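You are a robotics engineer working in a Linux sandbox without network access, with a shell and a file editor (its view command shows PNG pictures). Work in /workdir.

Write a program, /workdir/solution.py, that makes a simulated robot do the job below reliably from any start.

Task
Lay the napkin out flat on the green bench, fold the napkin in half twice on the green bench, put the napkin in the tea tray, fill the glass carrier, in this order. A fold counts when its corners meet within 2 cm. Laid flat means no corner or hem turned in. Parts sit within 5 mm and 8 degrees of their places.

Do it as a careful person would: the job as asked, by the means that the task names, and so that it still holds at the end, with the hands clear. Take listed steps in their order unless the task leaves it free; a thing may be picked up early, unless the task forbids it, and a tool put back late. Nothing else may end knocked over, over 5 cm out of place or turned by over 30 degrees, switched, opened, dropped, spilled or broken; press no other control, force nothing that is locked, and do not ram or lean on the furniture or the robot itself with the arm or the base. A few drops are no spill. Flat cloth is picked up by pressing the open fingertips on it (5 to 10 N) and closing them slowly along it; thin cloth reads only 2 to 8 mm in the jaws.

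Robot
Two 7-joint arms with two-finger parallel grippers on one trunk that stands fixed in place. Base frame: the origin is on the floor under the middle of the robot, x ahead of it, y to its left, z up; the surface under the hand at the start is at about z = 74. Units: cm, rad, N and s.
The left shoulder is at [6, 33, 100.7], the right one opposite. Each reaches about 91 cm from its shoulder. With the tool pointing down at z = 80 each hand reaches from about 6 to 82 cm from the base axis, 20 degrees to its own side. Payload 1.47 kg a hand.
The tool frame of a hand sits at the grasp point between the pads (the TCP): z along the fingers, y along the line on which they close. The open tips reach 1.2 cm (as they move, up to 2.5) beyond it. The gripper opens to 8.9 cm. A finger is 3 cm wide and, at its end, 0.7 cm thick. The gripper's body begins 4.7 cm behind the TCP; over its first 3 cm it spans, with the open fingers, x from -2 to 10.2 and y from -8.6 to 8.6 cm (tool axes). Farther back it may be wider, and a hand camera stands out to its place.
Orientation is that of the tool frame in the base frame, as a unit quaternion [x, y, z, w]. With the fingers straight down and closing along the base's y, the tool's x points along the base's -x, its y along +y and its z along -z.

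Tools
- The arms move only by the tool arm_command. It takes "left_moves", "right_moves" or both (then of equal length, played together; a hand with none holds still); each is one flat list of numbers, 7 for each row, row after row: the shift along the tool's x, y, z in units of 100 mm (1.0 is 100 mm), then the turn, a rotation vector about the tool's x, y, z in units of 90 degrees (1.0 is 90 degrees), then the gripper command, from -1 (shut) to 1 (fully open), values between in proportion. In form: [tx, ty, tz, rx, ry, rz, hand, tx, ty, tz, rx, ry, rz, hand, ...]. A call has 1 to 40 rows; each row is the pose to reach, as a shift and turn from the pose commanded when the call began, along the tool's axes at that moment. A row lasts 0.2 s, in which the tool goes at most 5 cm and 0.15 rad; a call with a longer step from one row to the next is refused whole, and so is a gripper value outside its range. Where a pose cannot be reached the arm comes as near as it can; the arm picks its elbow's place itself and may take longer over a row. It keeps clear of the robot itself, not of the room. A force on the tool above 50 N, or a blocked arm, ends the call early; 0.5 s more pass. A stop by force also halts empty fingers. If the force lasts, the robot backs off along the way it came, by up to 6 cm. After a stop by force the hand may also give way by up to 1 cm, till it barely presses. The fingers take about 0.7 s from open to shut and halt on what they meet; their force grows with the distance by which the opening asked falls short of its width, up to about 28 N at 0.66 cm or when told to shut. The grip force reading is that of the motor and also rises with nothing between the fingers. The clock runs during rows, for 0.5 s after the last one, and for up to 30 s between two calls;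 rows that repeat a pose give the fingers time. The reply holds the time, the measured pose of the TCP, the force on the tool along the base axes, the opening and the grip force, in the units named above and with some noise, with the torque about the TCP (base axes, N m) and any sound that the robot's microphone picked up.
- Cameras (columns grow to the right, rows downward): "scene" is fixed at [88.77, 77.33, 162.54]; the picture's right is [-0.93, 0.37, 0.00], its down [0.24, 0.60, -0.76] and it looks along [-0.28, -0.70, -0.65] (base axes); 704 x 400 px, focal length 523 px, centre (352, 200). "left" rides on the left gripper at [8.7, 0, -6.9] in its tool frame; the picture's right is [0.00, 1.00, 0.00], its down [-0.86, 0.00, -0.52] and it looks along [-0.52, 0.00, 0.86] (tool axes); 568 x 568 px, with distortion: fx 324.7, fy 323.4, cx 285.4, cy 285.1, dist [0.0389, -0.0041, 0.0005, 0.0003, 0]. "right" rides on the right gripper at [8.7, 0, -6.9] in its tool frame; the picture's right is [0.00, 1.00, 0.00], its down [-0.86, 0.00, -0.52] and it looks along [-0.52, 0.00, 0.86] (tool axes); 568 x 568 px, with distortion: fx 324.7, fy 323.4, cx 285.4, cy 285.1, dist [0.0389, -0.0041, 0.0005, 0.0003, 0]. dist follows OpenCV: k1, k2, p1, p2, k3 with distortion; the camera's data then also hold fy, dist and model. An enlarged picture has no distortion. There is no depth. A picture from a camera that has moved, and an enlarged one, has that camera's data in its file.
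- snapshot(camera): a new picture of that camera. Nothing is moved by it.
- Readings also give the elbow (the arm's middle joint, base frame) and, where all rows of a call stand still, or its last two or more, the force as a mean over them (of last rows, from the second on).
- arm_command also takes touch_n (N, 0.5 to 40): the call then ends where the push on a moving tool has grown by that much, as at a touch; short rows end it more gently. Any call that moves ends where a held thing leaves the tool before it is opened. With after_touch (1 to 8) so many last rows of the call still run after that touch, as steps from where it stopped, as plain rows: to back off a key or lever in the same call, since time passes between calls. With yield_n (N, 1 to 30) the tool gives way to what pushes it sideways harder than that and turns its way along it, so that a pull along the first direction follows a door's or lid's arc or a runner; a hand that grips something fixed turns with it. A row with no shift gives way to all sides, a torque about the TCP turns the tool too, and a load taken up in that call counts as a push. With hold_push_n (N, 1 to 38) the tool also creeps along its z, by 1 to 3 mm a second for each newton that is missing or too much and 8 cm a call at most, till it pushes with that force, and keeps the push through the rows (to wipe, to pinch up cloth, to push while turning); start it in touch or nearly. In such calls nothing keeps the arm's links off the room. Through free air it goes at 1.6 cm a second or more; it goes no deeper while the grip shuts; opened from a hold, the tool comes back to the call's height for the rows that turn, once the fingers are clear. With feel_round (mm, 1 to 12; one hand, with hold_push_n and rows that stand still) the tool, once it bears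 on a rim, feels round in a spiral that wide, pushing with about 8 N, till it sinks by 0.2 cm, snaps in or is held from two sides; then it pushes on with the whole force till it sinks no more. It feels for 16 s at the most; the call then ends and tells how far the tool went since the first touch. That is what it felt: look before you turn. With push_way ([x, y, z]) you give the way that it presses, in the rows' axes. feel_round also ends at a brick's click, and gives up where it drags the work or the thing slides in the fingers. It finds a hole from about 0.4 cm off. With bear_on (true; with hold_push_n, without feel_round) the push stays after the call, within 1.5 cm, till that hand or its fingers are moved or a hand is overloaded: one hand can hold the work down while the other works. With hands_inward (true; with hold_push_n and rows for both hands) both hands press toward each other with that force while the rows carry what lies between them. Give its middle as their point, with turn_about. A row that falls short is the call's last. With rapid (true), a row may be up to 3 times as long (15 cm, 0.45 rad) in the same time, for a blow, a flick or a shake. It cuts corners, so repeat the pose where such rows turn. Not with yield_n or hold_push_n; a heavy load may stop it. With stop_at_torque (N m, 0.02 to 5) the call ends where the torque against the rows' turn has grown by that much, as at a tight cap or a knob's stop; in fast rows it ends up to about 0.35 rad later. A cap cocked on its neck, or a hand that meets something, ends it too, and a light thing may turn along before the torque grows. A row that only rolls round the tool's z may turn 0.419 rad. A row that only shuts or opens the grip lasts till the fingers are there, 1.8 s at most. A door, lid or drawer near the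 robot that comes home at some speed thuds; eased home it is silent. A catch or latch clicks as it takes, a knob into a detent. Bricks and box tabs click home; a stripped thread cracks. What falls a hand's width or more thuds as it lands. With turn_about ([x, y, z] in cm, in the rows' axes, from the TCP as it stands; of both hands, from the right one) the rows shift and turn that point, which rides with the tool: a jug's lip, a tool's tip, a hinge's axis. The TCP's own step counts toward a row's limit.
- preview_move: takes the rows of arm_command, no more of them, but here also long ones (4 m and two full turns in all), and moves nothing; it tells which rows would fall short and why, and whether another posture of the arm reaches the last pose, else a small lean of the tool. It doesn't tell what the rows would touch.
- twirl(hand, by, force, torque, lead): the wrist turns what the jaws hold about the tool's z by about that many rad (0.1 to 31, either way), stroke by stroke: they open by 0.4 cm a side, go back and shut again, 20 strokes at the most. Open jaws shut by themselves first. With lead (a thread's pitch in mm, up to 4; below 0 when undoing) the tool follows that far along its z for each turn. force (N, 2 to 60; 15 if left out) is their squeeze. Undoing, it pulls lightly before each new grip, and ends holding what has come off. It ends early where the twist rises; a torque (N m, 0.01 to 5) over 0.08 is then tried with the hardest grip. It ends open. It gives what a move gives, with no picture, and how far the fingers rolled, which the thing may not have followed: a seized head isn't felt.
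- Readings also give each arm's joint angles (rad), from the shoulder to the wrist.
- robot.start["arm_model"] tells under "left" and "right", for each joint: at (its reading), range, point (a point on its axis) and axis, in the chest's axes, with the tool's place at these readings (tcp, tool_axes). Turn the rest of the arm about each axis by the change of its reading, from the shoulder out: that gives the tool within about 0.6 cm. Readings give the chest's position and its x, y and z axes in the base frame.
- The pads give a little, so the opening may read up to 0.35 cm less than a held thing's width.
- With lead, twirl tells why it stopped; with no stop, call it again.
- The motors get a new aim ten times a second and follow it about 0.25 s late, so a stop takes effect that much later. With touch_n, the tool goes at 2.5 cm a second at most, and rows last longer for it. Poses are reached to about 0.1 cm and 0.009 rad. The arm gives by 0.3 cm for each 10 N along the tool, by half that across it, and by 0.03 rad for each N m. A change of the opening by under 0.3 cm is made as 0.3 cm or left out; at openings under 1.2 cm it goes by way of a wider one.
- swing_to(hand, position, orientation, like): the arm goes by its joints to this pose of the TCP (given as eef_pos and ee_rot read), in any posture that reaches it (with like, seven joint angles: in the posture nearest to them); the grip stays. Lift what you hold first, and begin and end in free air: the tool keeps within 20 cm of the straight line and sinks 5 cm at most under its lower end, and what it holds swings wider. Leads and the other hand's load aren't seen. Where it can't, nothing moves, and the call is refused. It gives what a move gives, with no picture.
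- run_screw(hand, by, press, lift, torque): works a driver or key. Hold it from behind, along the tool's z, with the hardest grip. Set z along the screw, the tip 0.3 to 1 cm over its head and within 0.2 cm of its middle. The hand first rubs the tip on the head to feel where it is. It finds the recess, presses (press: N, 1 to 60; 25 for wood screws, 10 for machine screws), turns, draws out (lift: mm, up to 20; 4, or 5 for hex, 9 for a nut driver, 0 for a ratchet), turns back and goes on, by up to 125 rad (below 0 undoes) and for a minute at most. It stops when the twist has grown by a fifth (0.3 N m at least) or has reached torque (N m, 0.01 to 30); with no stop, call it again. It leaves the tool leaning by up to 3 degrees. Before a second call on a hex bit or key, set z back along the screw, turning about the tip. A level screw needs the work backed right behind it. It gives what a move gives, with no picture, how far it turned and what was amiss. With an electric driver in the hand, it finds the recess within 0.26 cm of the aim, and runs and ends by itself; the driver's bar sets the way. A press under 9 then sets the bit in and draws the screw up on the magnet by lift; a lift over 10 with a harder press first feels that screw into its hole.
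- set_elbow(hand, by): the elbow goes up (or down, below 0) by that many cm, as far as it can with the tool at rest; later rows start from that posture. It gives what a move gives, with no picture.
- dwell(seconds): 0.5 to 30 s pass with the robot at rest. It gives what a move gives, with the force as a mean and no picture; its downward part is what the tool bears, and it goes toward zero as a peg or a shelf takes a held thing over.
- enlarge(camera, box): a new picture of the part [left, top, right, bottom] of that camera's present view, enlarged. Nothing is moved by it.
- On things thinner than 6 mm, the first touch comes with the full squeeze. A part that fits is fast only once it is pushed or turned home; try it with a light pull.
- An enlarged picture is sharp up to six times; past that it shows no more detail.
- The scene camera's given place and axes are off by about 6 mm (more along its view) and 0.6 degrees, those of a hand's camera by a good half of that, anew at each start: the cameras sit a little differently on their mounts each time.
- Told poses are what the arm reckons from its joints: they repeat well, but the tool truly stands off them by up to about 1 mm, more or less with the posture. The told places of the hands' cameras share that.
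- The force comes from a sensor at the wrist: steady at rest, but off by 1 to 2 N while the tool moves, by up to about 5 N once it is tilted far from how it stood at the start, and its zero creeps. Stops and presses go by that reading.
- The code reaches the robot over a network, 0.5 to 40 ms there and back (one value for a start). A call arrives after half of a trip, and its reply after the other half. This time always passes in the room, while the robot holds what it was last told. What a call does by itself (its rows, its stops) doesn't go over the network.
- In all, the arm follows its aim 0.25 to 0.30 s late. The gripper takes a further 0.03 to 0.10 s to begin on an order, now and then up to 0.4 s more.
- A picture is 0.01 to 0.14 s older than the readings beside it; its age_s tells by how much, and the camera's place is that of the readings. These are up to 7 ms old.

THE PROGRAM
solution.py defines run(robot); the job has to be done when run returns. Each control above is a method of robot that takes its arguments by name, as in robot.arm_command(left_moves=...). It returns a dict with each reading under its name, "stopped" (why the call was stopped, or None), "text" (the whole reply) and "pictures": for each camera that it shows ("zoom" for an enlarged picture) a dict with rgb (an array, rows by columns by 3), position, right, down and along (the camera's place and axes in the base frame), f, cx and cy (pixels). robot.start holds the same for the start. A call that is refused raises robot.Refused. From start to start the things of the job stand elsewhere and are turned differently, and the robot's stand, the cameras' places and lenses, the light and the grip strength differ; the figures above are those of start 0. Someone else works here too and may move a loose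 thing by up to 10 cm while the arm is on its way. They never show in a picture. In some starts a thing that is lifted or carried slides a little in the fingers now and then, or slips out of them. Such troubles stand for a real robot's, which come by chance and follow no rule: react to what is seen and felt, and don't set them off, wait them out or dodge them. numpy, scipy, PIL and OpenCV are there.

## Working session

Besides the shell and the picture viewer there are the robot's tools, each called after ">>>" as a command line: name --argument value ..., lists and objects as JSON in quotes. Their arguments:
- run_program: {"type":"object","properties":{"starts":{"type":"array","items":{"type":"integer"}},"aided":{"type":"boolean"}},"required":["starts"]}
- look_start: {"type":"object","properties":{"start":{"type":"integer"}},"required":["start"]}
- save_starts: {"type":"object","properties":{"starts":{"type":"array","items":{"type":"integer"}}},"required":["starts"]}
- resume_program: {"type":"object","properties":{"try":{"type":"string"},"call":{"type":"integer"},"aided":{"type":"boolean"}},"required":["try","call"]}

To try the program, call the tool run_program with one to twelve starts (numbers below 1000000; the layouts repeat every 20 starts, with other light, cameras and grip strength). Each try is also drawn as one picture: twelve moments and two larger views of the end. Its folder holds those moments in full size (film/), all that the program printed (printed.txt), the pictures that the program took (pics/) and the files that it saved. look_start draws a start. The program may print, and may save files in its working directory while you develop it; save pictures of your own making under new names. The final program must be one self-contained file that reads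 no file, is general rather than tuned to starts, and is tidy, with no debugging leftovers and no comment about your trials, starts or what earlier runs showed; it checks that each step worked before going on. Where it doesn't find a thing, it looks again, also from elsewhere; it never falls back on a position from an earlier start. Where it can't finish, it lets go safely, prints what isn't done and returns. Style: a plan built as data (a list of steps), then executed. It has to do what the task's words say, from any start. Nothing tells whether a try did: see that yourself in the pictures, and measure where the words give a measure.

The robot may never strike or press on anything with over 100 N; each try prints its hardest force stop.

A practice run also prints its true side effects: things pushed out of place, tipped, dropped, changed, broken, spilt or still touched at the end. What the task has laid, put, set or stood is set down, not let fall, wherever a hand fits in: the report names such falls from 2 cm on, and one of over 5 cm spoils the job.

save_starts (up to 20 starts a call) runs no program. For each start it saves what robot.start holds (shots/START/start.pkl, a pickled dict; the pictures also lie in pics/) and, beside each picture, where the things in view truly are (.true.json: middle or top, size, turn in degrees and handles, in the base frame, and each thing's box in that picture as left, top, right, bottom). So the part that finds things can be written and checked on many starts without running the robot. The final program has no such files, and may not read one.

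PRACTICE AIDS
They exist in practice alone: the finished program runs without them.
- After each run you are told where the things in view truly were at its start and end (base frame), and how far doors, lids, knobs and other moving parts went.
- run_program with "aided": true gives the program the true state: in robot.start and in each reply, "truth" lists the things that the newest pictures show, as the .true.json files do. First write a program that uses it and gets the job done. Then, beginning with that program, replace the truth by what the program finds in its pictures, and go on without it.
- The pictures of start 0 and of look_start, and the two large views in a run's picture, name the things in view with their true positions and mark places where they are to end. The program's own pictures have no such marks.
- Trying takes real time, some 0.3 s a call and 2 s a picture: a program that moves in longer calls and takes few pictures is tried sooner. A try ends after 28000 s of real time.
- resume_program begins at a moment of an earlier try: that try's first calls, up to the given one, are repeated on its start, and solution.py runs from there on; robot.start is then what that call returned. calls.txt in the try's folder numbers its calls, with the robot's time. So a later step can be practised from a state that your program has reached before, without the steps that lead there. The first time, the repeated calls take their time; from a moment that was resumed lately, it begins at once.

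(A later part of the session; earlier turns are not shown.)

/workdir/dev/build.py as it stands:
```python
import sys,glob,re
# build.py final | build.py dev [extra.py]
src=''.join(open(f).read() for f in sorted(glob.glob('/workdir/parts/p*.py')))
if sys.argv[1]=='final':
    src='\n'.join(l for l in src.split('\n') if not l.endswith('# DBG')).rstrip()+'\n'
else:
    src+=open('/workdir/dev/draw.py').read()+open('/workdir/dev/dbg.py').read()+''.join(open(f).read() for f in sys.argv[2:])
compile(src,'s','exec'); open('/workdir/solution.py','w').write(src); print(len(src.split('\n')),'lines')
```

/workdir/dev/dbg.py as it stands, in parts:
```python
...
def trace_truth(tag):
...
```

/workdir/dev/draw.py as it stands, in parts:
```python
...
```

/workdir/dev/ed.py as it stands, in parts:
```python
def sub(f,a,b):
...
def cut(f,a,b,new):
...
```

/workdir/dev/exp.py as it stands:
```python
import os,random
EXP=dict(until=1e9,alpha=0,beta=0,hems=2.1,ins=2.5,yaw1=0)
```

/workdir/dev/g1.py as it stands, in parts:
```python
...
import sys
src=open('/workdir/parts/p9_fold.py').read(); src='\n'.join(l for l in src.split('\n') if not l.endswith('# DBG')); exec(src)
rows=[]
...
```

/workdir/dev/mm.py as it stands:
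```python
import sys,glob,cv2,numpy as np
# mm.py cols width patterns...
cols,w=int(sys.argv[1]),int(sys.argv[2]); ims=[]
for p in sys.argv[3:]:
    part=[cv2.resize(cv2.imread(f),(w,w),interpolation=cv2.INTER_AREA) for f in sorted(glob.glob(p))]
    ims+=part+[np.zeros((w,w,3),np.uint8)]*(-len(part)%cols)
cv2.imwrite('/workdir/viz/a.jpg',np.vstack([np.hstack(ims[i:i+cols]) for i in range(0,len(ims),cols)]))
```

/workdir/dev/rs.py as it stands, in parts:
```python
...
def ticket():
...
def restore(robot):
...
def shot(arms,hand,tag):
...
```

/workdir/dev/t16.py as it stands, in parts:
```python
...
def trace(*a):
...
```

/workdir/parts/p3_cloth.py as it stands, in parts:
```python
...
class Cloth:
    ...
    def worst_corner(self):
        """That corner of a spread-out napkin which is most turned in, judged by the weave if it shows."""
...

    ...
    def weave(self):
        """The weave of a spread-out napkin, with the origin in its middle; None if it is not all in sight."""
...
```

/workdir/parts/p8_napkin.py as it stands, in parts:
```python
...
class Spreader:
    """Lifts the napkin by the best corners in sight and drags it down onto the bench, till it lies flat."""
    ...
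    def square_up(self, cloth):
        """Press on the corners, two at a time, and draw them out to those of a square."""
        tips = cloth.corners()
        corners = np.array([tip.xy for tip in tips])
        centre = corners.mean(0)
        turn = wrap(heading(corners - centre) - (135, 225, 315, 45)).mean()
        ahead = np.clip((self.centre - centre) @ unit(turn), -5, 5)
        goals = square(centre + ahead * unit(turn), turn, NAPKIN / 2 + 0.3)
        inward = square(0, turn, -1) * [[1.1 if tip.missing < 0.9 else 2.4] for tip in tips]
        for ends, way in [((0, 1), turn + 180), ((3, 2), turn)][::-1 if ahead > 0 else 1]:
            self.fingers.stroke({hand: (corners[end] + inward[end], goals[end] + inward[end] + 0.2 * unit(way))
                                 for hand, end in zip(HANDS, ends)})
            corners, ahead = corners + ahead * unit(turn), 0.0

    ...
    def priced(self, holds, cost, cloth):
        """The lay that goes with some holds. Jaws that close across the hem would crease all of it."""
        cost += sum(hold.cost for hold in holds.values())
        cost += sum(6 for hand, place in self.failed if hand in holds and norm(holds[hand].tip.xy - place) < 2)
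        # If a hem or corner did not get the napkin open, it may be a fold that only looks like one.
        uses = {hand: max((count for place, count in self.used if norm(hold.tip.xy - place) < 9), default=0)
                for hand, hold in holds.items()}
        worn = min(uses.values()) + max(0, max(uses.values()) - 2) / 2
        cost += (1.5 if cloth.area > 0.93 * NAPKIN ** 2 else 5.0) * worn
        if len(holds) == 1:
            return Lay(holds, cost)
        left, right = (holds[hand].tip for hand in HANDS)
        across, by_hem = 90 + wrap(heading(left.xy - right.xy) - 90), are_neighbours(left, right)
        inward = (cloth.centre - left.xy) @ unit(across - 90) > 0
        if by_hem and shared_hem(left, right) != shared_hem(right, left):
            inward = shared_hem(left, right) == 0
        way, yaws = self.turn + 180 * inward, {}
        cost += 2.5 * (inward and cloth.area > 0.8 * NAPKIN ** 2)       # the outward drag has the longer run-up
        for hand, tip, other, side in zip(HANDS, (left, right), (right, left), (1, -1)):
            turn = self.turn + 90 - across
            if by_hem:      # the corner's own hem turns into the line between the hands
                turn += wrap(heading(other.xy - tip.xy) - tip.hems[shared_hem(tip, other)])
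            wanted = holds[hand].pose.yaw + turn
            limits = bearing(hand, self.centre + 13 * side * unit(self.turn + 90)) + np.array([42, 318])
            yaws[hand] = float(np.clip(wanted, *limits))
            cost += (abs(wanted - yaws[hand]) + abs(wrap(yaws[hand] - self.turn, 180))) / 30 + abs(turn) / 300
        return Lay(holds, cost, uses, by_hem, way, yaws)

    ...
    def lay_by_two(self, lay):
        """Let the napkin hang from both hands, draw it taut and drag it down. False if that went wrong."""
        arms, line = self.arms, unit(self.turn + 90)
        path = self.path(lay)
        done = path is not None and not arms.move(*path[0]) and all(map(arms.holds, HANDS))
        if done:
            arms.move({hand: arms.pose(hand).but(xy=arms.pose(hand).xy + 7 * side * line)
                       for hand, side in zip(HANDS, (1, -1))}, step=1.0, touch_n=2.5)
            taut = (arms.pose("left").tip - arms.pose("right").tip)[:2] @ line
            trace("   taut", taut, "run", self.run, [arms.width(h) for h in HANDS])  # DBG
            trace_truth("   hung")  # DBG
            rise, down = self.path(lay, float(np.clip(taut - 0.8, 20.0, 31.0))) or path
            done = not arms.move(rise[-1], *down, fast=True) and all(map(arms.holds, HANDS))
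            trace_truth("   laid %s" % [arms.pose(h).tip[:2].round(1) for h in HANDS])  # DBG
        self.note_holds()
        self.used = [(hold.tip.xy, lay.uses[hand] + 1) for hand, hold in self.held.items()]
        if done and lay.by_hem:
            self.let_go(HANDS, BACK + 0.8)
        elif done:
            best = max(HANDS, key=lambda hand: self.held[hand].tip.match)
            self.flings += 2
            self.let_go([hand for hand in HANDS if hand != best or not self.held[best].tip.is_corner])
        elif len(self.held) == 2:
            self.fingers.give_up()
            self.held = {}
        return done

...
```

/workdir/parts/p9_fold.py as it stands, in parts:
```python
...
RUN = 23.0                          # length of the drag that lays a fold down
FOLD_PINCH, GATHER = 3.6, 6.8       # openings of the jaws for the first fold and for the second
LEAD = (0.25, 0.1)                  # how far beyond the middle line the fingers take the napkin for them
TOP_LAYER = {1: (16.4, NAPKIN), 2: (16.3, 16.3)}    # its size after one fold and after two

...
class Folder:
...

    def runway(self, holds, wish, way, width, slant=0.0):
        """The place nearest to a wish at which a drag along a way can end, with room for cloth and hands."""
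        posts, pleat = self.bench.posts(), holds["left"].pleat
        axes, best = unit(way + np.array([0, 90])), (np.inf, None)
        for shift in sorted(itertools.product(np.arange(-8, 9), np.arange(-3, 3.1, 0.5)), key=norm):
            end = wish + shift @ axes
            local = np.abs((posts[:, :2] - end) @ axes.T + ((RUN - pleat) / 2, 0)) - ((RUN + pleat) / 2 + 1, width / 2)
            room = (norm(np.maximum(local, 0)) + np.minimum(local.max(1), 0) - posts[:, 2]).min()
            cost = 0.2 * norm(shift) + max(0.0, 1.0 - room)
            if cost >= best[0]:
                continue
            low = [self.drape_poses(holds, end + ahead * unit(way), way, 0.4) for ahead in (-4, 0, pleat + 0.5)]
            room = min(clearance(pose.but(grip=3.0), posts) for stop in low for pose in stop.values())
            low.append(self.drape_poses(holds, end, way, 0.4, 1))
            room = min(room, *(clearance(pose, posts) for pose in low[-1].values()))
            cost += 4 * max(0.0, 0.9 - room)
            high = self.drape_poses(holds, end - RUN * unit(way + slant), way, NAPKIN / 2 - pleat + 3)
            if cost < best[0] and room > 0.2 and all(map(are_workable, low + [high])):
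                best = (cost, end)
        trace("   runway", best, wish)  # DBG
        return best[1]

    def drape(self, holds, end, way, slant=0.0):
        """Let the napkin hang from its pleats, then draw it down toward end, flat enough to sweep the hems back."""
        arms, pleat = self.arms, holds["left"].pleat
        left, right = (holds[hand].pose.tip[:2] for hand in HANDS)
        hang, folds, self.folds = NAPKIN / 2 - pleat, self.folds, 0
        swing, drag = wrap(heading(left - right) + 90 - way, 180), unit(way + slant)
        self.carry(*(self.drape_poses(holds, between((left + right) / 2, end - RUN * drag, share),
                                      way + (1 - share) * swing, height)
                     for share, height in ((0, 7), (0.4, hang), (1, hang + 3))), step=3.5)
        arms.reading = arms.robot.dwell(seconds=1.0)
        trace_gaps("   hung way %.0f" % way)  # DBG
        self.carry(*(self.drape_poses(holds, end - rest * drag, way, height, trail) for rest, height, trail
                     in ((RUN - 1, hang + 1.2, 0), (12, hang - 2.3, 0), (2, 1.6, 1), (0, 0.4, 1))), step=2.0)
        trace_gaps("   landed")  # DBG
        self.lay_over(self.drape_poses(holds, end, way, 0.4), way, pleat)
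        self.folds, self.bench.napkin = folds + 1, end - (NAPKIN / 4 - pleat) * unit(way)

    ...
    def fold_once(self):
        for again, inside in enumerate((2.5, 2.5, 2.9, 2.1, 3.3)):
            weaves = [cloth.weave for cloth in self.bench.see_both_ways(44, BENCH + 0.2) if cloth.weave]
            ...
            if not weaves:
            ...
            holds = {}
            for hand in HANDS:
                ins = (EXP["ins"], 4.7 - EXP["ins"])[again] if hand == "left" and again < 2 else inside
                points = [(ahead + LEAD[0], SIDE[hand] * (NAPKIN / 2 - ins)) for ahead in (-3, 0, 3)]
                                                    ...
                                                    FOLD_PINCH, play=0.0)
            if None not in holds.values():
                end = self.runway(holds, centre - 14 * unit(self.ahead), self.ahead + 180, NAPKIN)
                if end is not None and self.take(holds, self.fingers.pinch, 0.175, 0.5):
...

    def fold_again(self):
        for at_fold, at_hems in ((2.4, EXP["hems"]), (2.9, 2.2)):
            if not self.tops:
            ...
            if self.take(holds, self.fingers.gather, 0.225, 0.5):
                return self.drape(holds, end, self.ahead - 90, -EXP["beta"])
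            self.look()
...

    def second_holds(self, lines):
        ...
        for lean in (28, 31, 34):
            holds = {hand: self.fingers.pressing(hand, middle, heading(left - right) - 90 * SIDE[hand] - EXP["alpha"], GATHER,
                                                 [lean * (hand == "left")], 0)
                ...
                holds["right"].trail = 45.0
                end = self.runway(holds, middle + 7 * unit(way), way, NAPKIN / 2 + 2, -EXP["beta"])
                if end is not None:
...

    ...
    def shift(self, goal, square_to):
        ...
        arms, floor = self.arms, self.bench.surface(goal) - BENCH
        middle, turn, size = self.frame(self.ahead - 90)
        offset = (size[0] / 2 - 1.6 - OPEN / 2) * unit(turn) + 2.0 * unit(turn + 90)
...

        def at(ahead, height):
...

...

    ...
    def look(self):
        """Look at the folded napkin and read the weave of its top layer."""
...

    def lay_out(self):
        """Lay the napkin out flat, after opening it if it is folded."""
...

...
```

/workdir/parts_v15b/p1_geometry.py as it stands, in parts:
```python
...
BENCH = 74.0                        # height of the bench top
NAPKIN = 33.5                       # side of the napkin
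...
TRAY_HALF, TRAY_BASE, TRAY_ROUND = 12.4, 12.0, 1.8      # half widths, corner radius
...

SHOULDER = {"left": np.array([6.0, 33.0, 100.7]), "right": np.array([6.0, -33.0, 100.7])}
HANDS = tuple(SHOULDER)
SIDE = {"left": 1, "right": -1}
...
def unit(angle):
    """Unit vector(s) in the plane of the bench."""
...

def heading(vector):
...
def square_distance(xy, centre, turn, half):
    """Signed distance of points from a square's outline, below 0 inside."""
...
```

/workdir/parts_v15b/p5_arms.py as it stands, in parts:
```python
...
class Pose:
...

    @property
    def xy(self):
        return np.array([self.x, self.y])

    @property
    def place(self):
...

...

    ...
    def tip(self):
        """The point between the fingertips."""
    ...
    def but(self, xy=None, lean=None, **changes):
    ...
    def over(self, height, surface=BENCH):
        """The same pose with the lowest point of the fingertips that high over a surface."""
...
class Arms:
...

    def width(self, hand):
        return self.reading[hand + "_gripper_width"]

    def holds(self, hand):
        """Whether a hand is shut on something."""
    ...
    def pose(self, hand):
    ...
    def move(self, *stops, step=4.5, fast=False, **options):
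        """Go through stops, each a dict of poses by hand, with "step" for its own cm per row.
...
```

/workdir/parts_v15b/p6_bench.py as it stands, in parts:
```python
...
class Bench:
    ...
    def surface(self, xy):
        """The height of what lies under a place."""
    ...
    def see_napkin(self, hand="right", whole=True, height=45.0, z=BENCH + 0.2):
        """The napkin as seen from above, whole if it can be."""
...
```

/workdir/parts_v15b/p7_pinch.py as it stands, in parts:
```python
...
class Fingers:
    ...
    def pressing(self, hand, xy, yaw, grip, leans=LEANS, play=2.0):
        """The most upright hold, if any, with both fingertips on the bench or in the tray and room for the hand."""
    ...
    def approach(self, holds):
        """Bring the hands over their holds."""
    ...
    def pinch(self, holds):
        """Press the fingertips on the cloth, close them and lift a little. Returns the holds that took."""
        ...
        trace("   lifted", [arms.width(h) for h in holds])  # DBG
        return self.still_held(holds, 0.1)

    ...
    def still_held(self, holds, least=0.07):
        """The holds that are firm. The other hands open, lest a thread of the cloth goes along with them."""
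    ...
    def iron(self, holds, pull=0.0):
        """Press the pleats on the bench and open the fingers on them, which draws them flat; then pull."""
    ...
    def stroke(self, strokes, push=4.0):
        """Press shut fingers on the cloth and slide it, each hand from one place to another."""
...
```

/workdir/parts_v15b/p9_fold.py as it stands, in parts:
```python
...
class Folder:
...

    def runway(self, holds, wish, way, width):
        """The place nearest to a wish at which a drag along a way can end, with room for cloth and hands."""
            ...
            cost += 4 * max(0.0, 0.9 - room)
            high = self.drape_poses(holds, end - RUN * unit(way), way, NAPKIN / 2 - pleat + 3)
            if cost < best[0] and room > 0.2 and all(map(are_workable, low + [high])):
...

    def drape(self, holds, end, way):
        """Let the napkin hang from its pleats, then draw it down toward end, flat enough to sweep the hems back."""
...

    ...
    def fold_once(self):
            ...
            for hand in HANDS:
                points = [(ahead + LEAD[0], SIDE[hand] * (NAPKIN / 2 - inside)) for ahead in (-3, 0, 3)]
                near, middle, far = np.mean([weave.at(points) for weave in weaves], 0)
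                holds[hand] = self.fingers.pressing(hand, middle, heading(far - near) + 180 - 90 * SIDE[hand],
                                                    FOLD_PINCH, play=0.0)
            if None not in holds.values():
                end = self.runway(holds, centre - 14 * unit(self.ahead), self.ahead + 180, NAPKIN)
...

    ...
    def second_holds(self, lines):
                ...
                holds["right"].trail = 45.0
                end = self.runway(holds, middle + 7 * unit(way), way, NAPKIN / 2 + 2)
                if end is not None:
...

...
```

```bash
cd /workdir && cp -r parts parts_v16 && cat dev/w8.py && python3 dev/w8.py '080*' | cut -c1-250; grep -h "lifted" runs/080*/log.txt | grep -o '0\.[0-9]*' | sort | uniq -c | head -30
```

```text
import glob,re,ast,sys,numpy as np
np.set_printoptions(precision=1,suppress=True,linewidth=200,floatmode='fixed',sign=' ')
def unit(a): return np.array([np.cos(np.radians(a)),np.sin(np.radians(a))])
norm=lambda v:np.linalg.norm(v,axis=-1)
def C_of(l):
    m=re.search(r'\[\[.*?\]\]',l); return np.array(ast.literal_eval(m.group(0)))
def attempts(pats):
  out=[]
  for run in sorted(sum([glob.glob('/workdir/runs/'+s) for s in pats],[])):
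    a=None; exp={}; bulge=None
    for l in open(run+'/log.txt'):
        w=l.split()
        if len(w)<2: continue
        if w[1]=='EXP': exp={k:float(v) for k,v in re.findall(r'(\w+): (-?[\d.]+)',l) if k!='until'}
        if w[1]=='bulge': bulge=l.split('bulge')[1].strip()
        if w[1]=='FLAT':
            C=C_of(l)[:,:2]; C=C-C.mean(0); o=[(C@v).argmax() for v in ((1,1),(-1,1),(-1,-1),(1,-1))]
            a=dict(run=run[14:].replace('start',''),t=int(w[0]),exp=exp,bulge=bulge,lift=[],shut=[],est={}); out.append(a); continue
        if a is None: continue
        if w[1] in('UNFOLD','FAIL'):
            if w[1]=='FAIL': a['fail']=l.strip()[:60]
            a=None; continue
        if w[1]=='lifted' and 'L' not in a: a['lift'].append(ast.literal_eval(' '.join(w[2:])))
        if w[1]=='hung' and w[2]=='way': way=float(w[3])
        if w[1]=='fold1' and 'pairs' in l and 'L' not in a:
            C1=C_of(l[l.index('call'):])[o]; u=unit(way+180); ax=np.array([u,[-u[1],u[0]]]); a['L'],a['R']=(C1[1]-C1[0])[:2]@ax.T,(C1[2]-C1[3])[:2]@ax.T
        if w[1]=='shut' and 'fold2' not in a: a['shut'].append(ast.literal_eval(l.split('shut')[1].split('call')[0].strip()))
        if w[1]=='EST': a['est'][w[2]]=float(w[3])
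        if w[1]=='hung' and 'L' in a and 'hung' not in a:
            E=C_of(l[l.index('call'):])[o]; v=unit(way+180); u=np.array([v[1],-v[0]]); a['hung']=np.c_[((E-E[0])[:,:2]@u),-(E-E[0])[:,2]][1:]
        if w[1] in('fold2','tray') and 'pairs' in l and w[1] not in a and 'L' in a:
            E=C_of(l[l.index('call'):])[o]
            v=unit(way+180); u=np.array([v[1],-v[0]]); a[w[1]]=((E-E[0])[:,:2]@np.array([u,v]).T)[1:]; a[w[1]+'gap']=norm(E[:,None]-E).max()
  return out
if __name__=='__main__':
  A=attempts(sys.argv[1:])
  print('fold 1')
  for a in sorted(A,key=lambda a:(a['exp'].get('ins'),a['exp'].get('yaw1'))): print(a['run'],a['t'],a['exp'].get('ins'),a['exp'].get('yaw1'),a['bulge'],a['lift'],a.get('L'),a.get('R'),a['est'].get('strip'),a.get('fail',''))
  print('fold 2')
  for a in sorted(A,key=lambda a:(a['exp'].get('alpha'),a['exp'].get('beta'),a['exp'].get('hems'))):
    if 'fold2' in a: print(a['run'],a['t'],*[a['exp'].get(k) for k in('alpha','beta','hems')],'L',a['L'],'R',a['R'],a['shut'],'hung',*a['hung'],'|',*a['fold2'],'%.2f'%a['fold2gap'],a['est'].get('stack'),*(['|',*a['tray'],'%.2f'%a['traygap'],a['est'].get('tray')] if 'tray' in a else []))
fold 1
080_153 483 2.1 -5.0 [0.77 -0.5] [2.89 0.46] [[0.17, 0.19], [0.19, 0.19]] [ 0.9  0.0] [ 0.1 -0.2] 0.97 
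080_157 805 2.1 -5.0 [-1.21 -0.95] [0.46 0.46] [[0.17, 0.2], [0.2, 0.2]] [-2.0  1.1] [-0.5  0.4] 3.54 
080_158 487 2.1 -5.0 [0.5 -0.61] [2.89 0.46] [[0.2, 0.2]] [ 0.0 -0.6] [-3.7 -0.7] 2.09 
080_163 265 2.1 0.0 [0.55 -0.23] [2.89 0.46] [[0.19, 0.19]] [-2.2  1.2] [ 0.2  1.0] 1.24 
080_163 622 2.1 0.0 [0.77 -0.35] [2.89 0.46] [[0.19, 0.19]] [ 0.3  0.4] [-0.3  0.1] 0.84 
080_155 548 2.1 5.0 [0.28 -0.76] [2.89 0.46] [[0.2, 0.2]] [-0.4  0.9] [-0.0  1.3] 1.03 
080_160 774 2.1 5.0 [0.69 -0.44] [2.89 0.46] [[0.2, 0.2]] [-0.4  3.0] [-0.0  0.5] 1.37 
080_162 258 2.1 5.0 [0.56 -0.22] [2.89 0.46] [[0.2, 0.2]] [-0.4  0.7] [-0.3  0.3] 0.97 
080_166 575 2.6 -5.0 [0.54 -0.72] [2.89 0.46] [[0.2, 0.2]] [ 0.3  0.9] [-0.2  0.6] 0.39 
080_154 188 2.6 0.0 [0.95 -0.55] [2.89 0.46] [[0.19, 0.19]] [ 0.4  0.1] [ 0.2 -0.2] 0.34 
080_160 267 2.6 0.0 [0.74 -0.38] [2.89 0.46] [[0.16, 0.2], [0.23, 0.2]] [ 2.3 -0.3] [ 0.2 -0.4] 2.36 
080_162 581 2.6 0.0 [0.79 -0.45] [2.89 0.46] [[0.2, 0.2]] [-0.2  0.5] [-0.3  0.3] 0.69 
080_166 355 2.6 0.0 [0.4 -0.6] [2.89 0.46] [[0.2, 0.2]] [-0.4  1.1] [-0.1  0.4] 0.92 
080_156 479 2.6 5.0 [0.66 -0.49] [2.89 0.46] [[0.19, 0.19]] [-1.1  0.7] [-2.6 -0.4] 4.28 
080_158 598 2.6 5.0 [0.4 -0.58] [2.89 0.46] [[0.2, 0.2]] [-0.5  0.6] [-0.9  0.3] 0.72 
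080_160 402 2.6 5.0 [0.74 -0.41] [2.89 0.46] [[0.16, 0.2], [0.23, 0.2]] [-0.1  0.4] [ 0.1  0.1] 0.82 
080_161 303 2.6 5.0 [0.78 -0.35] [2.89 0.46] [[0.16, 0.19], [0.24, 0.19]] [-0.9  0.8] [-0.3  0.6] 1.26 
fold 2
080_160 402 0.0 0.0 1.9 L [-0.1  0.4] R [ 0.1  0.1] [[0.52, 0.29], [0.29, 0.23]] hung [-3.0  2.0] [ 0.1  0.2] [ 0.8 -0.5] | [-2.7  3.1] [-1.8  0.6] [-0.2 -1.3] 5.07 4.5
080_154 188 0.0 12.0 1.9 L [ 0.4  0.1] R [ 0.2 -0.2] [[0.3, 0.23]] hung [ 0.5  0.9] [-0.8  0.9] [-1.2  0.3] | [ 0.2  0.6] [-1.0  0.8] [-1.3 -0.6] 1.92 1.67 | [-0.1  1.2] [-1.2  0.8] [-0.5 -0.8] 2.04 2.24
080_162 258 0.0 12.0 1.9 L [-0.4  0.7] R [-0.3  0.3] [[0.24, 0.27]] hung [-0.5  1.7] [-0.6 -0.4] [ 0.6 -0.5] | [-0.6  2.0] [-0.8 -0.8] [ 0.5 -1.7] 3.92 3.39
080_166 355 0.0 12.0 1.9 L [-0.4  1.1] R [-0.1  0.4] [[0.28, 0.28]] hung [-0.7  1.8] [ 0.4  0.2] [ 1.3 -0.3] | [-0.4  1.8] [-0.1 -1.6] [ 1.0 -2.4] 4.45 4.44
080_158 598 0.0 12.0 2.5 L [-0.5  0.6] R [-0.9  0.3] [[0.26, 0.26]] hung [-0.6  1.9] [-3.1  1.7] [-0.6  0.6] | [-0.5  1.8] [-2.8  1.5] [ 0.3 -1.6] 4.41 3.78
080_153 483 6.0 0.0 2.5 L [ 0.9  0.0] R [ 0.1 -0.2] [[0.29, 0.29]] hung [ 1.3 -0.4] [ 0.4  2.3] [ 3.0  0.2] | [ 0.6  0.2] [-2.8  1.1] [ 0.8 -0.2] 3.86 2.86
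080_157 805 6.0 0.0 2.5 L [-2.0  1.1] R [-0.5  0.4] [[0.29, 0.29]] hung [-1.9  1.8] [ 1.8 -0.2] [ 3.5 -0.4] | [-2.2  1.8] [ 1.6 -0.1] [ 3.1 -1.2] 6.04 4.88
080_160 774 6.0 0.0 2.5 L [-0.4  3.0] R [-0.0  0.5] [[0.4, 0.29]] hung [-2.1  2.7] [ 0.3  1.2] [ 2.1  0.6] | [-2.9  3.7] [-0.2  0.7] [ 1.6 -0.5] 6.17 5.24
080_161 303 6.0 0.0 2.5 L [-0.9  0.8] R [-0.3  0.6] [[0.29, 1.04], [0.29, 0.29]] hung [-0.8  1.6] [-0.2  0.1] [ 1.3 -0.1] | [-1.1  1.6] [-1.7 -0.8] [ 1.5 -0.8] 3.58 3.18
080_155 548 6.0 12.0 1.9 L [-0.4  0.9] R [-0.0  1.3] [[0.27, 0.27]] hung [ 0.0  1.5] [-1.1 -1.4] [ 0.4 -0.4] | [-0.0  1.5] [-1.3 -1.4] [ 0.3 -1.6] 3.18 2.9
080_162 581 6.0 12.0 1.9 L [-0.2  0.5] R [-0.3  0.3] [[0.24, 0.32]] hung [ 0.0  0.9] [-1.1  0.4] [-0.4  0.4] | [ 0.4  0.9] [-1.4  0.3] [ 0.3 -0.7] 1.97 1.45 | [ 1.2  1.1] [-0.2 -0.5] [ 2.9 -1.3] 3.18 inf
080_166 575 6.0 12.0 1.9 L [ 0.3  0.9] R [-0.2  0.6] [[0.24, 0.28]] hung [ 0.3  2.1] [-0.8  1.7] [ 0.0  1.4] | [ 0.4  1.8] [-1.3  1.3] [ 0.5 -0.7] 2.69 2.69
080_163 622 6.0 12.0 2.5 L [ 0.3  0.4] R [-0.3  0.1] [[0.29, 0.29]] hung [ 0.2  0.6] [ 3.0  0.8] [ 3.4  0.4] | [-0.4  0.5] [ 1.9  0.0] [ 2.8 -1.1] 3.59 4.71
     17 0.0
      2 0.07
      4 0.12
      1 0.13
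      1 0.14
     21 0.15
     26 0.16
     27 0.17
     58 0.19
     93 0.2
     19 0.23
     31 0.24
      3 0.25
      4 0.27
      1 0.28
      7 0.29
      1 0.3
      4 0.31
      5 0.32
      1 0.33
      2 0.35
      1 0.36
      1 0.4
      1 0.41
      1 0.91
```

```bash
cd /workdir && sed -n 1,200p runs/080_start159/log.txt | cut -c1-230 | sed -n 25,75p; ls runs/080_start159 | head -40
```

```text
108 kite 1 run 54 call 51 truth [[60.0, -31.3, 74.1], [33.7, -44.0, 77.1], [61.0, -32.1, 74.1], [69.7, -18.0, 74.1]] 0.57 79.0
111 seen area 651 whole False call 53 truth [[60.0, -31.3, 74.1], [33.7, -44.0, 77.2], [61.0, -32.1, 74.1], [69.7, -18.0, 74.1]] 0.57 79.0
111 REMEDY lay_anew 0
111 holds 26.82 180.0 any {left: ([53.12, -17.11], 0.34, (0, 1), [150., 6., -3.], 60), right: ([31.21, -43.48], 0.91, (0, 1), [74., 0., -0.], 164)} {left: 190.03, right: 113.88}
121 kite 2 run 54 call 56 truth [[38.5, -20.3, 74.1], [36.1, -45.0, 76.9], [58.7, -30.4, 74.2], [68.8, -25.0, 74.1]] 0.44 79.0
124 seen area 529 whole True call 58 truth [[38.5, -20.3, 74.1], [36.2, -45.0, 76.9], [58.7, -30.4, 74.2], [68.8, -25.0, 74.1]] 0.44 79.0
124 REMEDY lay_anew 0
124 holds 7.54 180.0 hem {left: ([38.5, -20.41], 0.93, (1, 1), [181., -0., -0.], 91), right: ([34.52, -47.12], 0.91, (0, 1), [144., 0., 0.], 234)} {left: 180.0, right: 92.60}
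128 aim left [0.01 -0.07] [0.99]
132 lifted [0.15]
139 taut 29.05 run 39 [0.15, 0.2]
139 hung call 65 truth [[45.1, -18.9, 106.3], [48.6, -49.2, 105.3], [56.7, -44.1, 78.9], [46.1, -22.3, 74.1]] 0.09 107.2
144 laid [[33.5, -19.3], [36.5, -47.2]] call 66 truth [[31.2, -18.2, 74.4], [35.2, -48.8, 74.1], [65.1, -49.8, 74.3], [62.1, -19.6, 74.1]] 0.93 75.6
147 ironed [(76.61, [0.1, -1.2, 2.8]), (76.57, [1.4, 1., 5.1])]
155 seen area 1100 whole True call 74 truth [[31.4, -16.0, 74.3], [30.3, -48.7, 74.1], [63.6, -50.9, 74.3], [62.2, -20.2, 74.1]] 0.98 74.9
155 worst [65.05 -17.35] 2.02 True
155 bulge [0.86 -0.69] [2.89 0.46]
155 REMEDY unroll 0
155 wipe right [62.32 -20.03 75.69 134.45 -0. 0. 7.65] 44.45
169 seen area 1097 whole True call 82 truth [[31.7, -15.6, 74.2], [30.9, -48.5, 74.1], [64.3, -50.2, 74.3], [63.0, -19.7, 74.1]] 0.98 74.9
169 worst [65.13 -16.84] 1.72 True
169 bulge [0.93 -0.62] [2.89 0.46]
169 REMEDY unroll 1
169 wipe right [62.63 -19.33 75.87 134.97 -0. 0. 7.05] 44.96
181 seen area 1096 whole True call 89 truth [[32.1, -15.3, 74.2], [31.3, -48.1, 74.1], [64.6, -49.9, 74.3], [63.4, -19.3, 74.1]] 0.98 74.9
181 worst [65.49 -16.54] 1.65 True
181 bulge [0.91 -0.65] [2.89 0.46]
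181 REMEDY unroll 2
181 holds 6.13 180.0 hem {left: ([32.23, -15.37], 0.85, (1, 1), [186., -0., -0.], 96), right: ([31., -47.82], 0.92, (0, 1), [167., -0., 0.], 257)} {left: 180.0, right: 179.99}
186 aim left [-0.7 0.04] [0.83]
186 aim right [-0.14 -0.25] [0.89]
191 lifted [0.15, 0.15]
197 taut 30.12 run 40 [0.15, 0.15]
197 hung call 97 truth [[48.0, -16.9, 105.5], [49.4, -47.4, 104.6], [52.0, -46.1, 79.4], [50.6, -15.8, 81.9]] 0.12 109.1
201 laid [[33.8, -18.1], [33.5, -46.1]] call 98 truth [[32.4, -17.4, 74.0], [32.9, -47.4, 74.1], [64.1, -48.4, 74.4], [62.1, -17.8, 74.1]] 0.95 76.2
204 ironed [(76.57, [0., -1.7, 2.7]), (76.6, [-0.1, 2.4, 3.7])]
212 seen area 1094 whole True call 106 truth [[32.0, -13.6, 74.1], [31.8, -46.5, 74.1], [64.3, -48.4, 74.4], [62.5, -17.7, 74.1]] 0.98 75.1
212 worst [64.95 -14.93] 1.95 True
212 bulge [0.89 -0.66] [2.89 0.46]
212 REMEDY unroll 0
212 wipe right [62.33 -17.62 75.74 135.82 -0. 0. 7.51] 45.81
224 seen area 1103 whole True call 113 truth [[33.4, -12.1, 74.1], [33.4, -45.1, 74.1], [66.2, -46.5, 74.4], [64.3, -15.9, 74.1]] 0.98 75.1
224 worst [66.61 -13.01] 1.90 True
224 bulge [0.94 -0.62] [2.89 0.46]
224 REMEDY unroll 1
224 wipe right [64.19 -15.83 75.88 136.16 -5.05 4.85 7.41] 46.15
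236 seen area 1104 whole True call 120 truth [[35.2, -10.5, 74.1], [35.2, -43.6, 74.1], [68.0, -44.9, 74.4], [66.0, -14.1, 74.1]] 0.98 75.1
236 worst [68.42 -11.25] 1.93 True
236 bulge [0.93 -0.66] [2.89 0.46]
236 REMEDY unroll 2
236 holds 8.93 180.0 hem {left: ([35.39, -11.41], 0.82, (1, 1), [185., -0., -0.], 95), right: ([34.66, -43.98], 0.85, (0, 1), [174., -0., 0.], 264)} {left: 180.0, right: 180.0}
calls.txt
d01_top.jpg
d02_aim.jpg
d03_top.jpg
d04_top.jpg
d05_aim.jpg
d06_top.jpg
d07_top.jpg
d08_top.jpg
d09_aim.jpg
d10_aim.jpg
d11_top.jpg
d12_top.jpg
d13_top.jpg
d14_aim.jpg
d15_aim.jpg
d16_top.jpg
d17_top.jpg
d18_top.jpg
d19_aim.jpg
d20_aim.jpg
d21_top.jpg
d22_top.jpg
d23_top.jpg
d24_aim.jpg
d25_aim.jpg
d26_top.jpg
d27_top.jpg
d28_top.jpg
d29_aim.jpg
d30_aim.jpg
d31_top.jpg
d32_aim.jpg
d33_top.jpg
d34_top.jpg
d35_top.jpg
d36_aim.jpg
d37_aim.jpg
d38_top.jpg
d39_top.jpg
```

```bash
cd /workdir && cat > dev/u2.py <<'E'
import glob,re,ast,sys,numpy as np
np.set_printoptions(precision=1,suppress=True,linewidth=200)
norm=lambda v:np.linalg.norm(v,axis=-1)
for run in sorted(sum([glob.glob('/workdir/runs/'+s) for s in sys.argv[1:]],[])):
    try: L=open(run+'/log.txt').read().split('\n')
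    except: continue
    C=None; way=None; out=[]
    for i,l in enumerate(L):
        w=l.split()
        if len(w)<2: continue
        if w[1]=='holds': way=w[3]
        if w[1]=='seen' and 'truth' in l: C=np.array(ast.literal_eval(re.search(r'\[\[.*?\]\]',l).group(0))); call=w[w.index('call')+1]
        if w[1]=='worst':
            n=[float(v) for v in re.findall(r'-?\d+\.?\d*',l.split('worst')[1])]; due=np.array(n[:2]); miss=n[2]
        if w[1]=='REMEDY' and w[2]=='unroll' and w[3]=='0':
            k=norm(C[:,:2]-due).argmin(); d=due-C[:,:2].mean(0); name=('far' if d[0]>0 else 'near')+('L' if d[1]>0 else 'R')
            after=[]
            for m in L[i+1:i+22]:
                if ' holds ' in m or 'DONE' in m: break
                if ' worst ' in m:
                    n=[float(v) for v in re.findall(r'-?\d+\.?\d*',m.split('worst')[1])]; after.append(n[2] if norm(np.array(n[:2])-due)<8 else 0)
            held=(way and abs(float(way)-180)<45)==(d[0]<0)
            print(run[14:],'t',w[0],'c',call,name,'held' if held else 'trail','miss %.1f'%miss,'off %.1f'%norm(C[k,:2]-due),'z %.1f'%C[k,2],after)
E
python3 dev/u2.py '07[5-9]*' '080*' | sort -k7,7 -k13,13n
```

```text
080_start156 t 659 c 366 nearR held miss 2.0 off 0.3 z 73.7 []
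080_start166 t 239 c 127 nearL held miss 1.2 off 2.4 z 74.0 [1.99]
076_start122 t 154 c 82 farL held miss 2.1 off 3.4 z 74.1 [-0.0, -0.12]
076_start125 t 179 c 88 farR held miss 1.4 off 1.0 z 74.1 [0, -0.06]
076_start129 t 290 c 153 farL held miss 1.1 off 1.4 z 74.1 [0, 0]
076_start132 t 199 c 103 farR held miss 2.2 off 2.0 z 74.1 [2.23, 0.49, -0.05]
076_start134 t 205 c 109 nearL held miss 1.0 off 4.3 z 74.1 [2.49]
076_start136 t 149 c 78 nearR held miss 1.9 off 0.5 z 74.1 []
076_start139 t 332 c 175 farL held miss 2.6 off 2.9 z 74.1 [0, 0, 0]
077_start145 t 377 c 209 farL held miss 1.7 off 1.6 z 74.1 [0, 0, 0]
077_start148 t 163 c 80 farL held miss 2.6 off 5.0 z 74.1 [0.25, 0.2, 0.04]
077_start151 t 219 c 113 farR held miss 2.0 off 2.8 z 74.1 [0.79, 0, 0]
077_start152 t 363 c 187 farR held miss 1.2 off 1.6 z 74.1 [0.56, -0.06]
080_start153 t 430 c 231 nearL held miss 1.5 off 2.7 z 74.1 [0, 0, 0.09]
080_start156 t 327 c 173 nearR held miss 1.0 off 0.4 z 74.1 [2.12, 0, 0]
080_start157 t 583 c 327 farR held miss 2.2 off 4.1 z 74.1 [2.71]
080_start159 t 369 c 199 farL held miss 1.9 off 3.5 z 74.1 [1.65, 1.84]
080_start159 t 494 c 271 farL held miss 1.5 off 3.5 z 74.1 [1.79, 1.49]
080_start161 t 498 c 279 nearR held miss 1.0 off 0.7 z 74.1 [2.77]
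080_start162 t 209 c 107 farR held miss 1.5 off 1.3 z 74.1 [0, 0.0, -0.12]
080_start163 t 567 c 329 farR held miss 1.6 off 1.7 z 74.1 [0.4, 0.27, 0.19]
080_start166 t 299 c 161 farL held miss 2.1 off 2.2 z 74.1 [0, 0.02, 0]
080_start154 t 714 c 388 nearR held miss 2.4 off 7.2 z 74.2 [2.31, 0]
080_start160 t 209 c 107 farL held miss 1.2 off 1.7 z 74.3 [0, 0, 0]
076_start131 t 399 c 205 nearR held miss 1.1 off 1.0 z 74.4 [1.88]
080_start157 t 637 c 358 farR held miss 2.6 off 4.8 z 74.4 [2.78]
080_start158 t 412 c 217 nearR held miss 2.4 off 4.2 z 74.7 [0, 0, 0]
080_start156 t 407 c 219 farR held miss 1.5 off 1.7 z 74.8 [1.49, 1.56]
080_start162 t 528 c 279 farR held miss 1.4 off 1.4 z 74.9 [0, 0, 0]
077_start142 t 169 c 87 farL held miss 1.3 off 2.9 z 75.5 [0.93, 0, 0]
076_start137 t 401 c 212 farL held miss 2.4 off 4.1 z 78.0 [0.91, 0.04]
076_start128 t 373 c 215 farR trail miss 1.0 off 1.3 z 74.1 [0.48, 0]
076_start136 t 404 c 223 farL trail miss 1.7 off 3.4 z 74.1 [1.78, 1.78]
076_start140 t 304 c 160 nearR trail miss 1.1 off 1.0 z 74.1 [0, 0, 0]
080_start156 t 567 c 316 nearR trail miss 1.1 off 0.5 z 74.1 [1.15, 2.03]
080_start157 t 429 c 233 nearR trail miss 1.8 off 3.5 z 74.1 [1.71, 0]
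080_start159 t 155 c 74 farL trail miss 2.0 off 4.0 z 74.1 [1.72, 1.65]
080_start159 t 212 c 106 farL trail miss 1.9 off 3.7 z 74.1 [1.9, 1.93]
080_start159 t 265 c 137 farL trail miss 1.9 off 3.7 z 74.1 [1.95, 1.77]
080_start159 t 317 c 168 farL trail miss 1.8 off 3.6 z 74.1 [1.73, 1.87]
080_start159 t 440 c 240 farL trail miss 1.8 off 3.6 z 74.1 [1.86, 1.79]
080_start160 t 720 c 382 farR trail miss 1.0 off 0.7 z 74.1 [0, 0, 0]
080_start154 t 812 c 445 nearR trail miss 2.4 off 7.8 z 74.3 []
080_start154 t 757 c 414 nearR trail miss 2.5 off 7.1 z 74.5 [2.38]
077_start150 t 366 c 201 nearR trail miss 2.2 off 3.4 z 76.6 [0, 0.58, 0.78]
```

```bash
cd /workdir && cat > /tmp/e.py <<'E'
exec(open('/workdir/dev/ed.py').read())
F='parts/p9_fold.py'
sub(F,'''TOP_LAYER = {''','''ASKEW = {"left": -4.0, "right": -2.0}               # turn of the jaws that offsets the weave's bulge
TOP_LAYER = {''')
sub(F,'def runway(self, holds, wish, way, width, slant=0.0):','def runway(self, holds, wish, way, width):')
sub(F,'end - RUN * unit(way + slant), way','end - RUN * unit(way), way')
sub(F,'def drape(self, holds, end, way, slant=0.0):','def drape(self, holds, end, way):')
sub(F,'unit(way + slant)\n','unit(way)\n')
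sub(F,'for again, inside in enumerate((2.5, 2.5, 2.9, 2.1, 3.3)):','for inside in (2.5, 2.2, 2.6, 2.1, 2.9):')
cut(F,'                ins = (EXP["ins"]','            if None not in holds.values():\n                end = self.runway(holds, centre','''                points = [(ahead + LEAD[0], SIDE[hand] * (NAPKIN / 2 - inside)) for ahead in (-3, 0, 3)]
                near, middle, far = np.mean([weave.at(points) for weave in weaves], 0)
                yaw = heading(far - near) + 180 - 90 * SIDE[hand] + ASKEW[hand]
                holds[hand] = self.fingers.pressing(hand, middle, yaw, FOLD_PINCH, play=0.0)
''')
sub(F,'(2.4, EXP["hems"]), (2.9, 2.2)','(2.4, 2.1), (2.9, 2.2)')
sub(F,'self.ahead - 90, -EXP["beta"])','self.ahead - 90)')
sub(F,' - EXP["alpha"], GATHER',', GATHER')
sub(F,'NAPKIN / 2 + 2, -EXP["beta"])','NAPKIN / 2 + 2)')
sub(F,'''    def lay_out(self):''','''    def check_fold(self):
        """What is amiss with the fold, if anything. The longer the work takes, the more is let pass."""
        self.look()
        gap, early = self.gap(), max(0.0, 1 - self.arms.clock / PATIENCE)
        trace("EST", {1: "strip", 2: "stack" if self.bench.surface(self.bench.napkin) == BENCH else "tray"}[self.folds], gap)  # DBG
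        if not self.tops:
            return "its top layer is not smooth"
        if gap > MEET - (1.1 * math.sqrt(early) if self.folds == 1 else 0.0):
            return f"its corners seem to lie {gap:.1f} cm apart"
        return None

    def check_tray(self):
        amiss, tray = self.check_fold(), self.bench.tray
        if max(square_distance(cloth.outline, tray[:2], tray[2], TRAY_HALF).max() for cloth in self.seen) > 0:
            return "it hangs over the rim"
        return amiss

    def lay_out(self):''')
sub('parts/p1_geometry.py','''SHOULDER = {''','''MEET = 2.0                          # the corners of a fold are to lie this near to each other
PATIENCE, OVERTIME = 600.0, 450.0   # s: uneven folds are made anew for so long, and the last one gets so much more

SHOULDER = {''')
sub('parts/p5_arms.py','''    def width(self, hand):''','''    @property
    def clock(self):
        return self.reading["time_s"] - self.robot.start["time_s"]

    def width(self, hand):''')
sub('parts/p7_pinch.py','return self.still_held(holds, 0.1)','return self.still_held(holds, 0.135)')
S='parts/p8_napkin.py'
sub(S,'step=1.0, touch_n=2.5)','step=0.25, touch_n=2.5)')
sub(S,'''        cost += 2.5 * (inward and''','''        # The corner with two stripes had best come to lie near left, or the one with none far right.
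        cost += 3.0 * (by_hem and not (left.stripes == (1, 1) if inward else right.is_corner and not any(right.stripes)))
        cost += 2.5 * (inward and''')
E
python3 /tmp/e.py && python3 dev/mkrs.py 080_start159 && cat > dev/x26.py <<'E'
def run(robot):
    arms,b=restore(robot); S=Spreader(arms,b); fi=S.fingers; k=ticket()
    b.glasses=[np.array([40.,30.])]
    cloth=b.see_napkin(); tip=cloth.worst_corner(); way=heading(tip.due-cloth.centre); trace('worst',tip.due,tip.missing,'variant',k)
    if k in (0,1):
        start=tip.due-(tip.missing+1.0)*unit(way)
        fi.stroke({'right':(start,start-5*unit(way))},push=4)
    else:
        start=tip.due-(tip.missing+6.5)*unit(way)
        hold=min((h for t in (90,270) if (h:=fi.pressing('right',start,way+t,3.2))),key=lambda h:h.cost)
        fi.approach({'right':hold}); fi.pinch({'right':hold}); p=arms.pose('right')
        arms.move({'right':p.but(xy=p.xy-3*unit(way)).over(9)},step=2.0); trace_truth('up'); shot(arms,'right','up')
        arms.move({'right':p.but(xy=p.xy+3*unit(way)).over(6)},{'right':p.but(xy=p.xy-1*unit(way)).over(0.6)},step=2.0); trace_truth('down')
        fi.iron({'right':hold})
    trace_truth('after')
    cloth=b.see_napkin(); tip=cloth.worst_corner(); trace('worst',tip.due,tip.missing)
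    print(open('log.txt').read())
E
rm -f /tmp/ticket_*; python3 dev/build.py dev dev/exp.py dev/rs.py dev/x26.py; grep -n "rooms\|stock" runs/080_start159/log.txt | head
```

```text
2340 lines
5:20 stock {left: [0.52, 0.15, 0.13, 0.14, 0.11, 0.13], right: [0.28, -0.07, 0.45, -0.05, 0.07, -0.36]} rms 0.02 [47.83 -64.52 4.11] [60.3 -4.46 12.13] [[40.98, -8.76], [40.1, -0.01], [31.9, -6.74], [31.67, 3.9]] 24.33
7:20 rooms ([48.75, -32.02], 0.0, 16.75) 3.43 [3.51, 12.25, 5.52, 16.16]
13:58 rooms ([48.75, -32.02], 0.0, 16.75) 3.43 [12.25, 5.52, 16.16, 19.51]
19:87 rooms ([48.75, -32.02], 0.0, 16.75) 3.43 [12.25, 16.16, 19.51, 29.52]
```

>>> resume_program --try "080_start159" --call 74 --aided true

```text
start 159: the program ran to its end; ended at 170 s after 10 calls; force stops 0; side effects: none; picture: runs/081_start159/film.png
truly, at the start (base frame, cm): napkin middle [47.0, -30.0, 76.1], its own corners [[48.4, -28.6, 74.1], [37.5, -35.2, 74.6], [41.4, -27.6, 75.2], [48.2, -32.6, 78.9]], 17% lying open; green bench top [64.8, -29.8, 74.0], turned -90.0 degrees; tea tray top [47.9, -64.7, 74.4], turned -86.0 degrees; glass carrier middle [54.7, -3.3, 80.7], turned -78.0 degrees; chai glass middle [31.9, -6.6, 78.0], turned -82.0 degrees; chai glass middle [31.7, 4.0, 78.0], turned -64.0 degrees; chai glass middle [41.0, -8.7, 78.0], turned -113.0 degrees; chai glass middle [40.1, 0.1, 78.0], turned -88.0 degrees; tea tray middle [47.9, -64.7, 75.1], turned -86.0 degrees
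truly, at the end (base frame, cm): napkin middle [48.2, -33.9, 74.1], its own corners [[31.5, -16.0, 74.3], [30.3, -48.7, 74.1], [63.6, -50.9, 74.3], [60.4, -23.8, 74.1]], 96% lying open; green bench top [64.8, -29.8, 74.0], turned -90.0 degrees; tea tray top [47.9, -64.7, 74.4], turned -86.0 degrees; glass carrier middle [60.2, -4.4, 80.7], turned -78.0 degrees; chai glass middle [43.9, 17.2, 78.0], turned -83.0 degrees; chai glass middle [31.7, 4.0, 78.0], turned -64.0 degrees; chai glass middle [48.9, 7.2, 78.0], turned -113.0 degrees; chai glass middle [40.1, 0.1, 78.0], turned -88.0 degrees
159 seen area 1101 whole True call 3 truth [[31.4, -16.0, 74.3], [30.3, -48.7, 74.1], [63.6, -50.9, 74.3], [62.2, -20.2, 74.1]] 0.98 74.9
159 worst [65.02 -17.27] 1.99 variant 0
159 stroke {right: ([-3.56, -3.51], [150., -0., 0.])}
166 stroked [[1., 0.6, 4.2]]
167 after call 7 truth [[31.5, -16.0, 74.3], [30.3, -48.7, 74.1], [63.6, -50.9, 74.3], [58.5, -24.0, 74.1]] 0.93 77.4
170 seen area 1069 whole True call 10 truth [[31.5, -16.0, 74.3], [30.3, -48.7, 74.1], [63.6, -50.9, 74.3], [60.4, -23.8, 74.1]] 0.96 76.3
170 worst [64.24 -18.25] 4.12
```

```bash
cd /workdir && sed -i 's/if k in (0,1):/if k in (0,):/' dev/x26.py && python3 dev/build.py dev dev/exp.py dev/rs.py dev/x26.py
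```

```text
2340 lines
```

>>> resume_program --try "080_start159" --call 74 --aided true

```text
start 159: the program ran to its end; ended at 178 s after 16 calls; force stops 0; side effects: none; picture: runs/082_start159/film.png
truly, at the start (base frame, cm): napkin middle [47.0, -30.0, 76.1], its own corners [[48.4, -28.6, 74.1], [37.5, -35.2, 74.6], [41.4, -27.6, 75.2], [48.2, -32.6, 78.9]], 17% lying open; green bench top [64.8, -29.8, 74.0], turned -90.0 degrees; tea tray top [47.9, -64.7, 74.4], turned -86.0 degrees; glass carrier middle [54.7, -3.3, 80.7], turned -78.0 degrees; chai glass middle [31.9, -6.6, 78.0], turned -82.0 degrees; chai glass middle [31.7, 4.0, 78.0], turned -64.0 degrees; chai glass middle [41.0, -8.7, 78.0], turned -113.0 degrees; chai glass middle [40.1, 0.1, 78.0], turned -88.0 degrees; tea tray middle [47.9, -64.7, 75.1], turned -86.0 degrees
truly, at the end (base frame, cm): napkin middle [52.7, -29.6, 74.2], its own corners [[35.8, -11.9, 74.2], [35.6, -44.0, 74.1], [68.8, -45.9, 74.3], [61.6, -20.7, 74.1]], 86% lying open; green bench top [64.8, -29.8, 74.0], turned -90.0 degrees; tea tray top [47.9, -64.7, 74.4], turned -86.0 degrees; glass carrier middle [60.2, -4.4, 80.7], turned -78.0 degrees; chai glass middle [43.9, 17.2, 78.0], turned -83.0 degrees; chai glass middle [31.7, 4.0, 78.0], turned -64.0 degrees; chai glass middle [48.9, 7.2, 78.0], turned -113.0 degrees; chai glass middle [40.1, 0.1, 78.0], turned -88.0 degrees
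159 seen area 1101 whole True call 3 truth [[31.4, -16.0, 74.3], [30.3, -48.7, 74.1], [63.6, -50.9, 74.3], [62.2, -20.2, 74.1]] 0.98 74.9
159 worst [65.05 -17.26] 2.07 variant 1
167 lifted [0.2]
168 up call 8 truth [[33.3, -14.8, 74.2], [31.4, -47.6, 74.1], [64.9, -48.9, 74.3], [55.7, -25.4, 77.6]] 0.82 84.1
170 down call 10 truth [[34.9, -12.8, 74.2], [34.4, -45.2, 74.1], [67.7, -46.8, 74.3], [59.7, -21.3, 74.1]] 0.85 77.2
174 ironed [(76.6, [-0.3, -0.6, 4.])]
175 after call 13 truth [[35.8, -11.9, 74.2], [35.6, -44.0, 74.1], [68.8, -45.9, 74.3], [61.6, -20.7, 74.1]] 0.86 76.3
178 seen area 961 whole True call 16 truth [[35.8, -11.9, 74.2], [35.6, -44.0, 74.1], [68.8, -45.9, 74.3], [61.6, -20.7, 74.1]] 0.86 76.3
178 worst [68.94 -45.85] 0.43
```

```bash
cd /workdir && python3 dev/mm.py 3 560 'runs/082_start159/d*.jpg'
```

```text
(no output)
```

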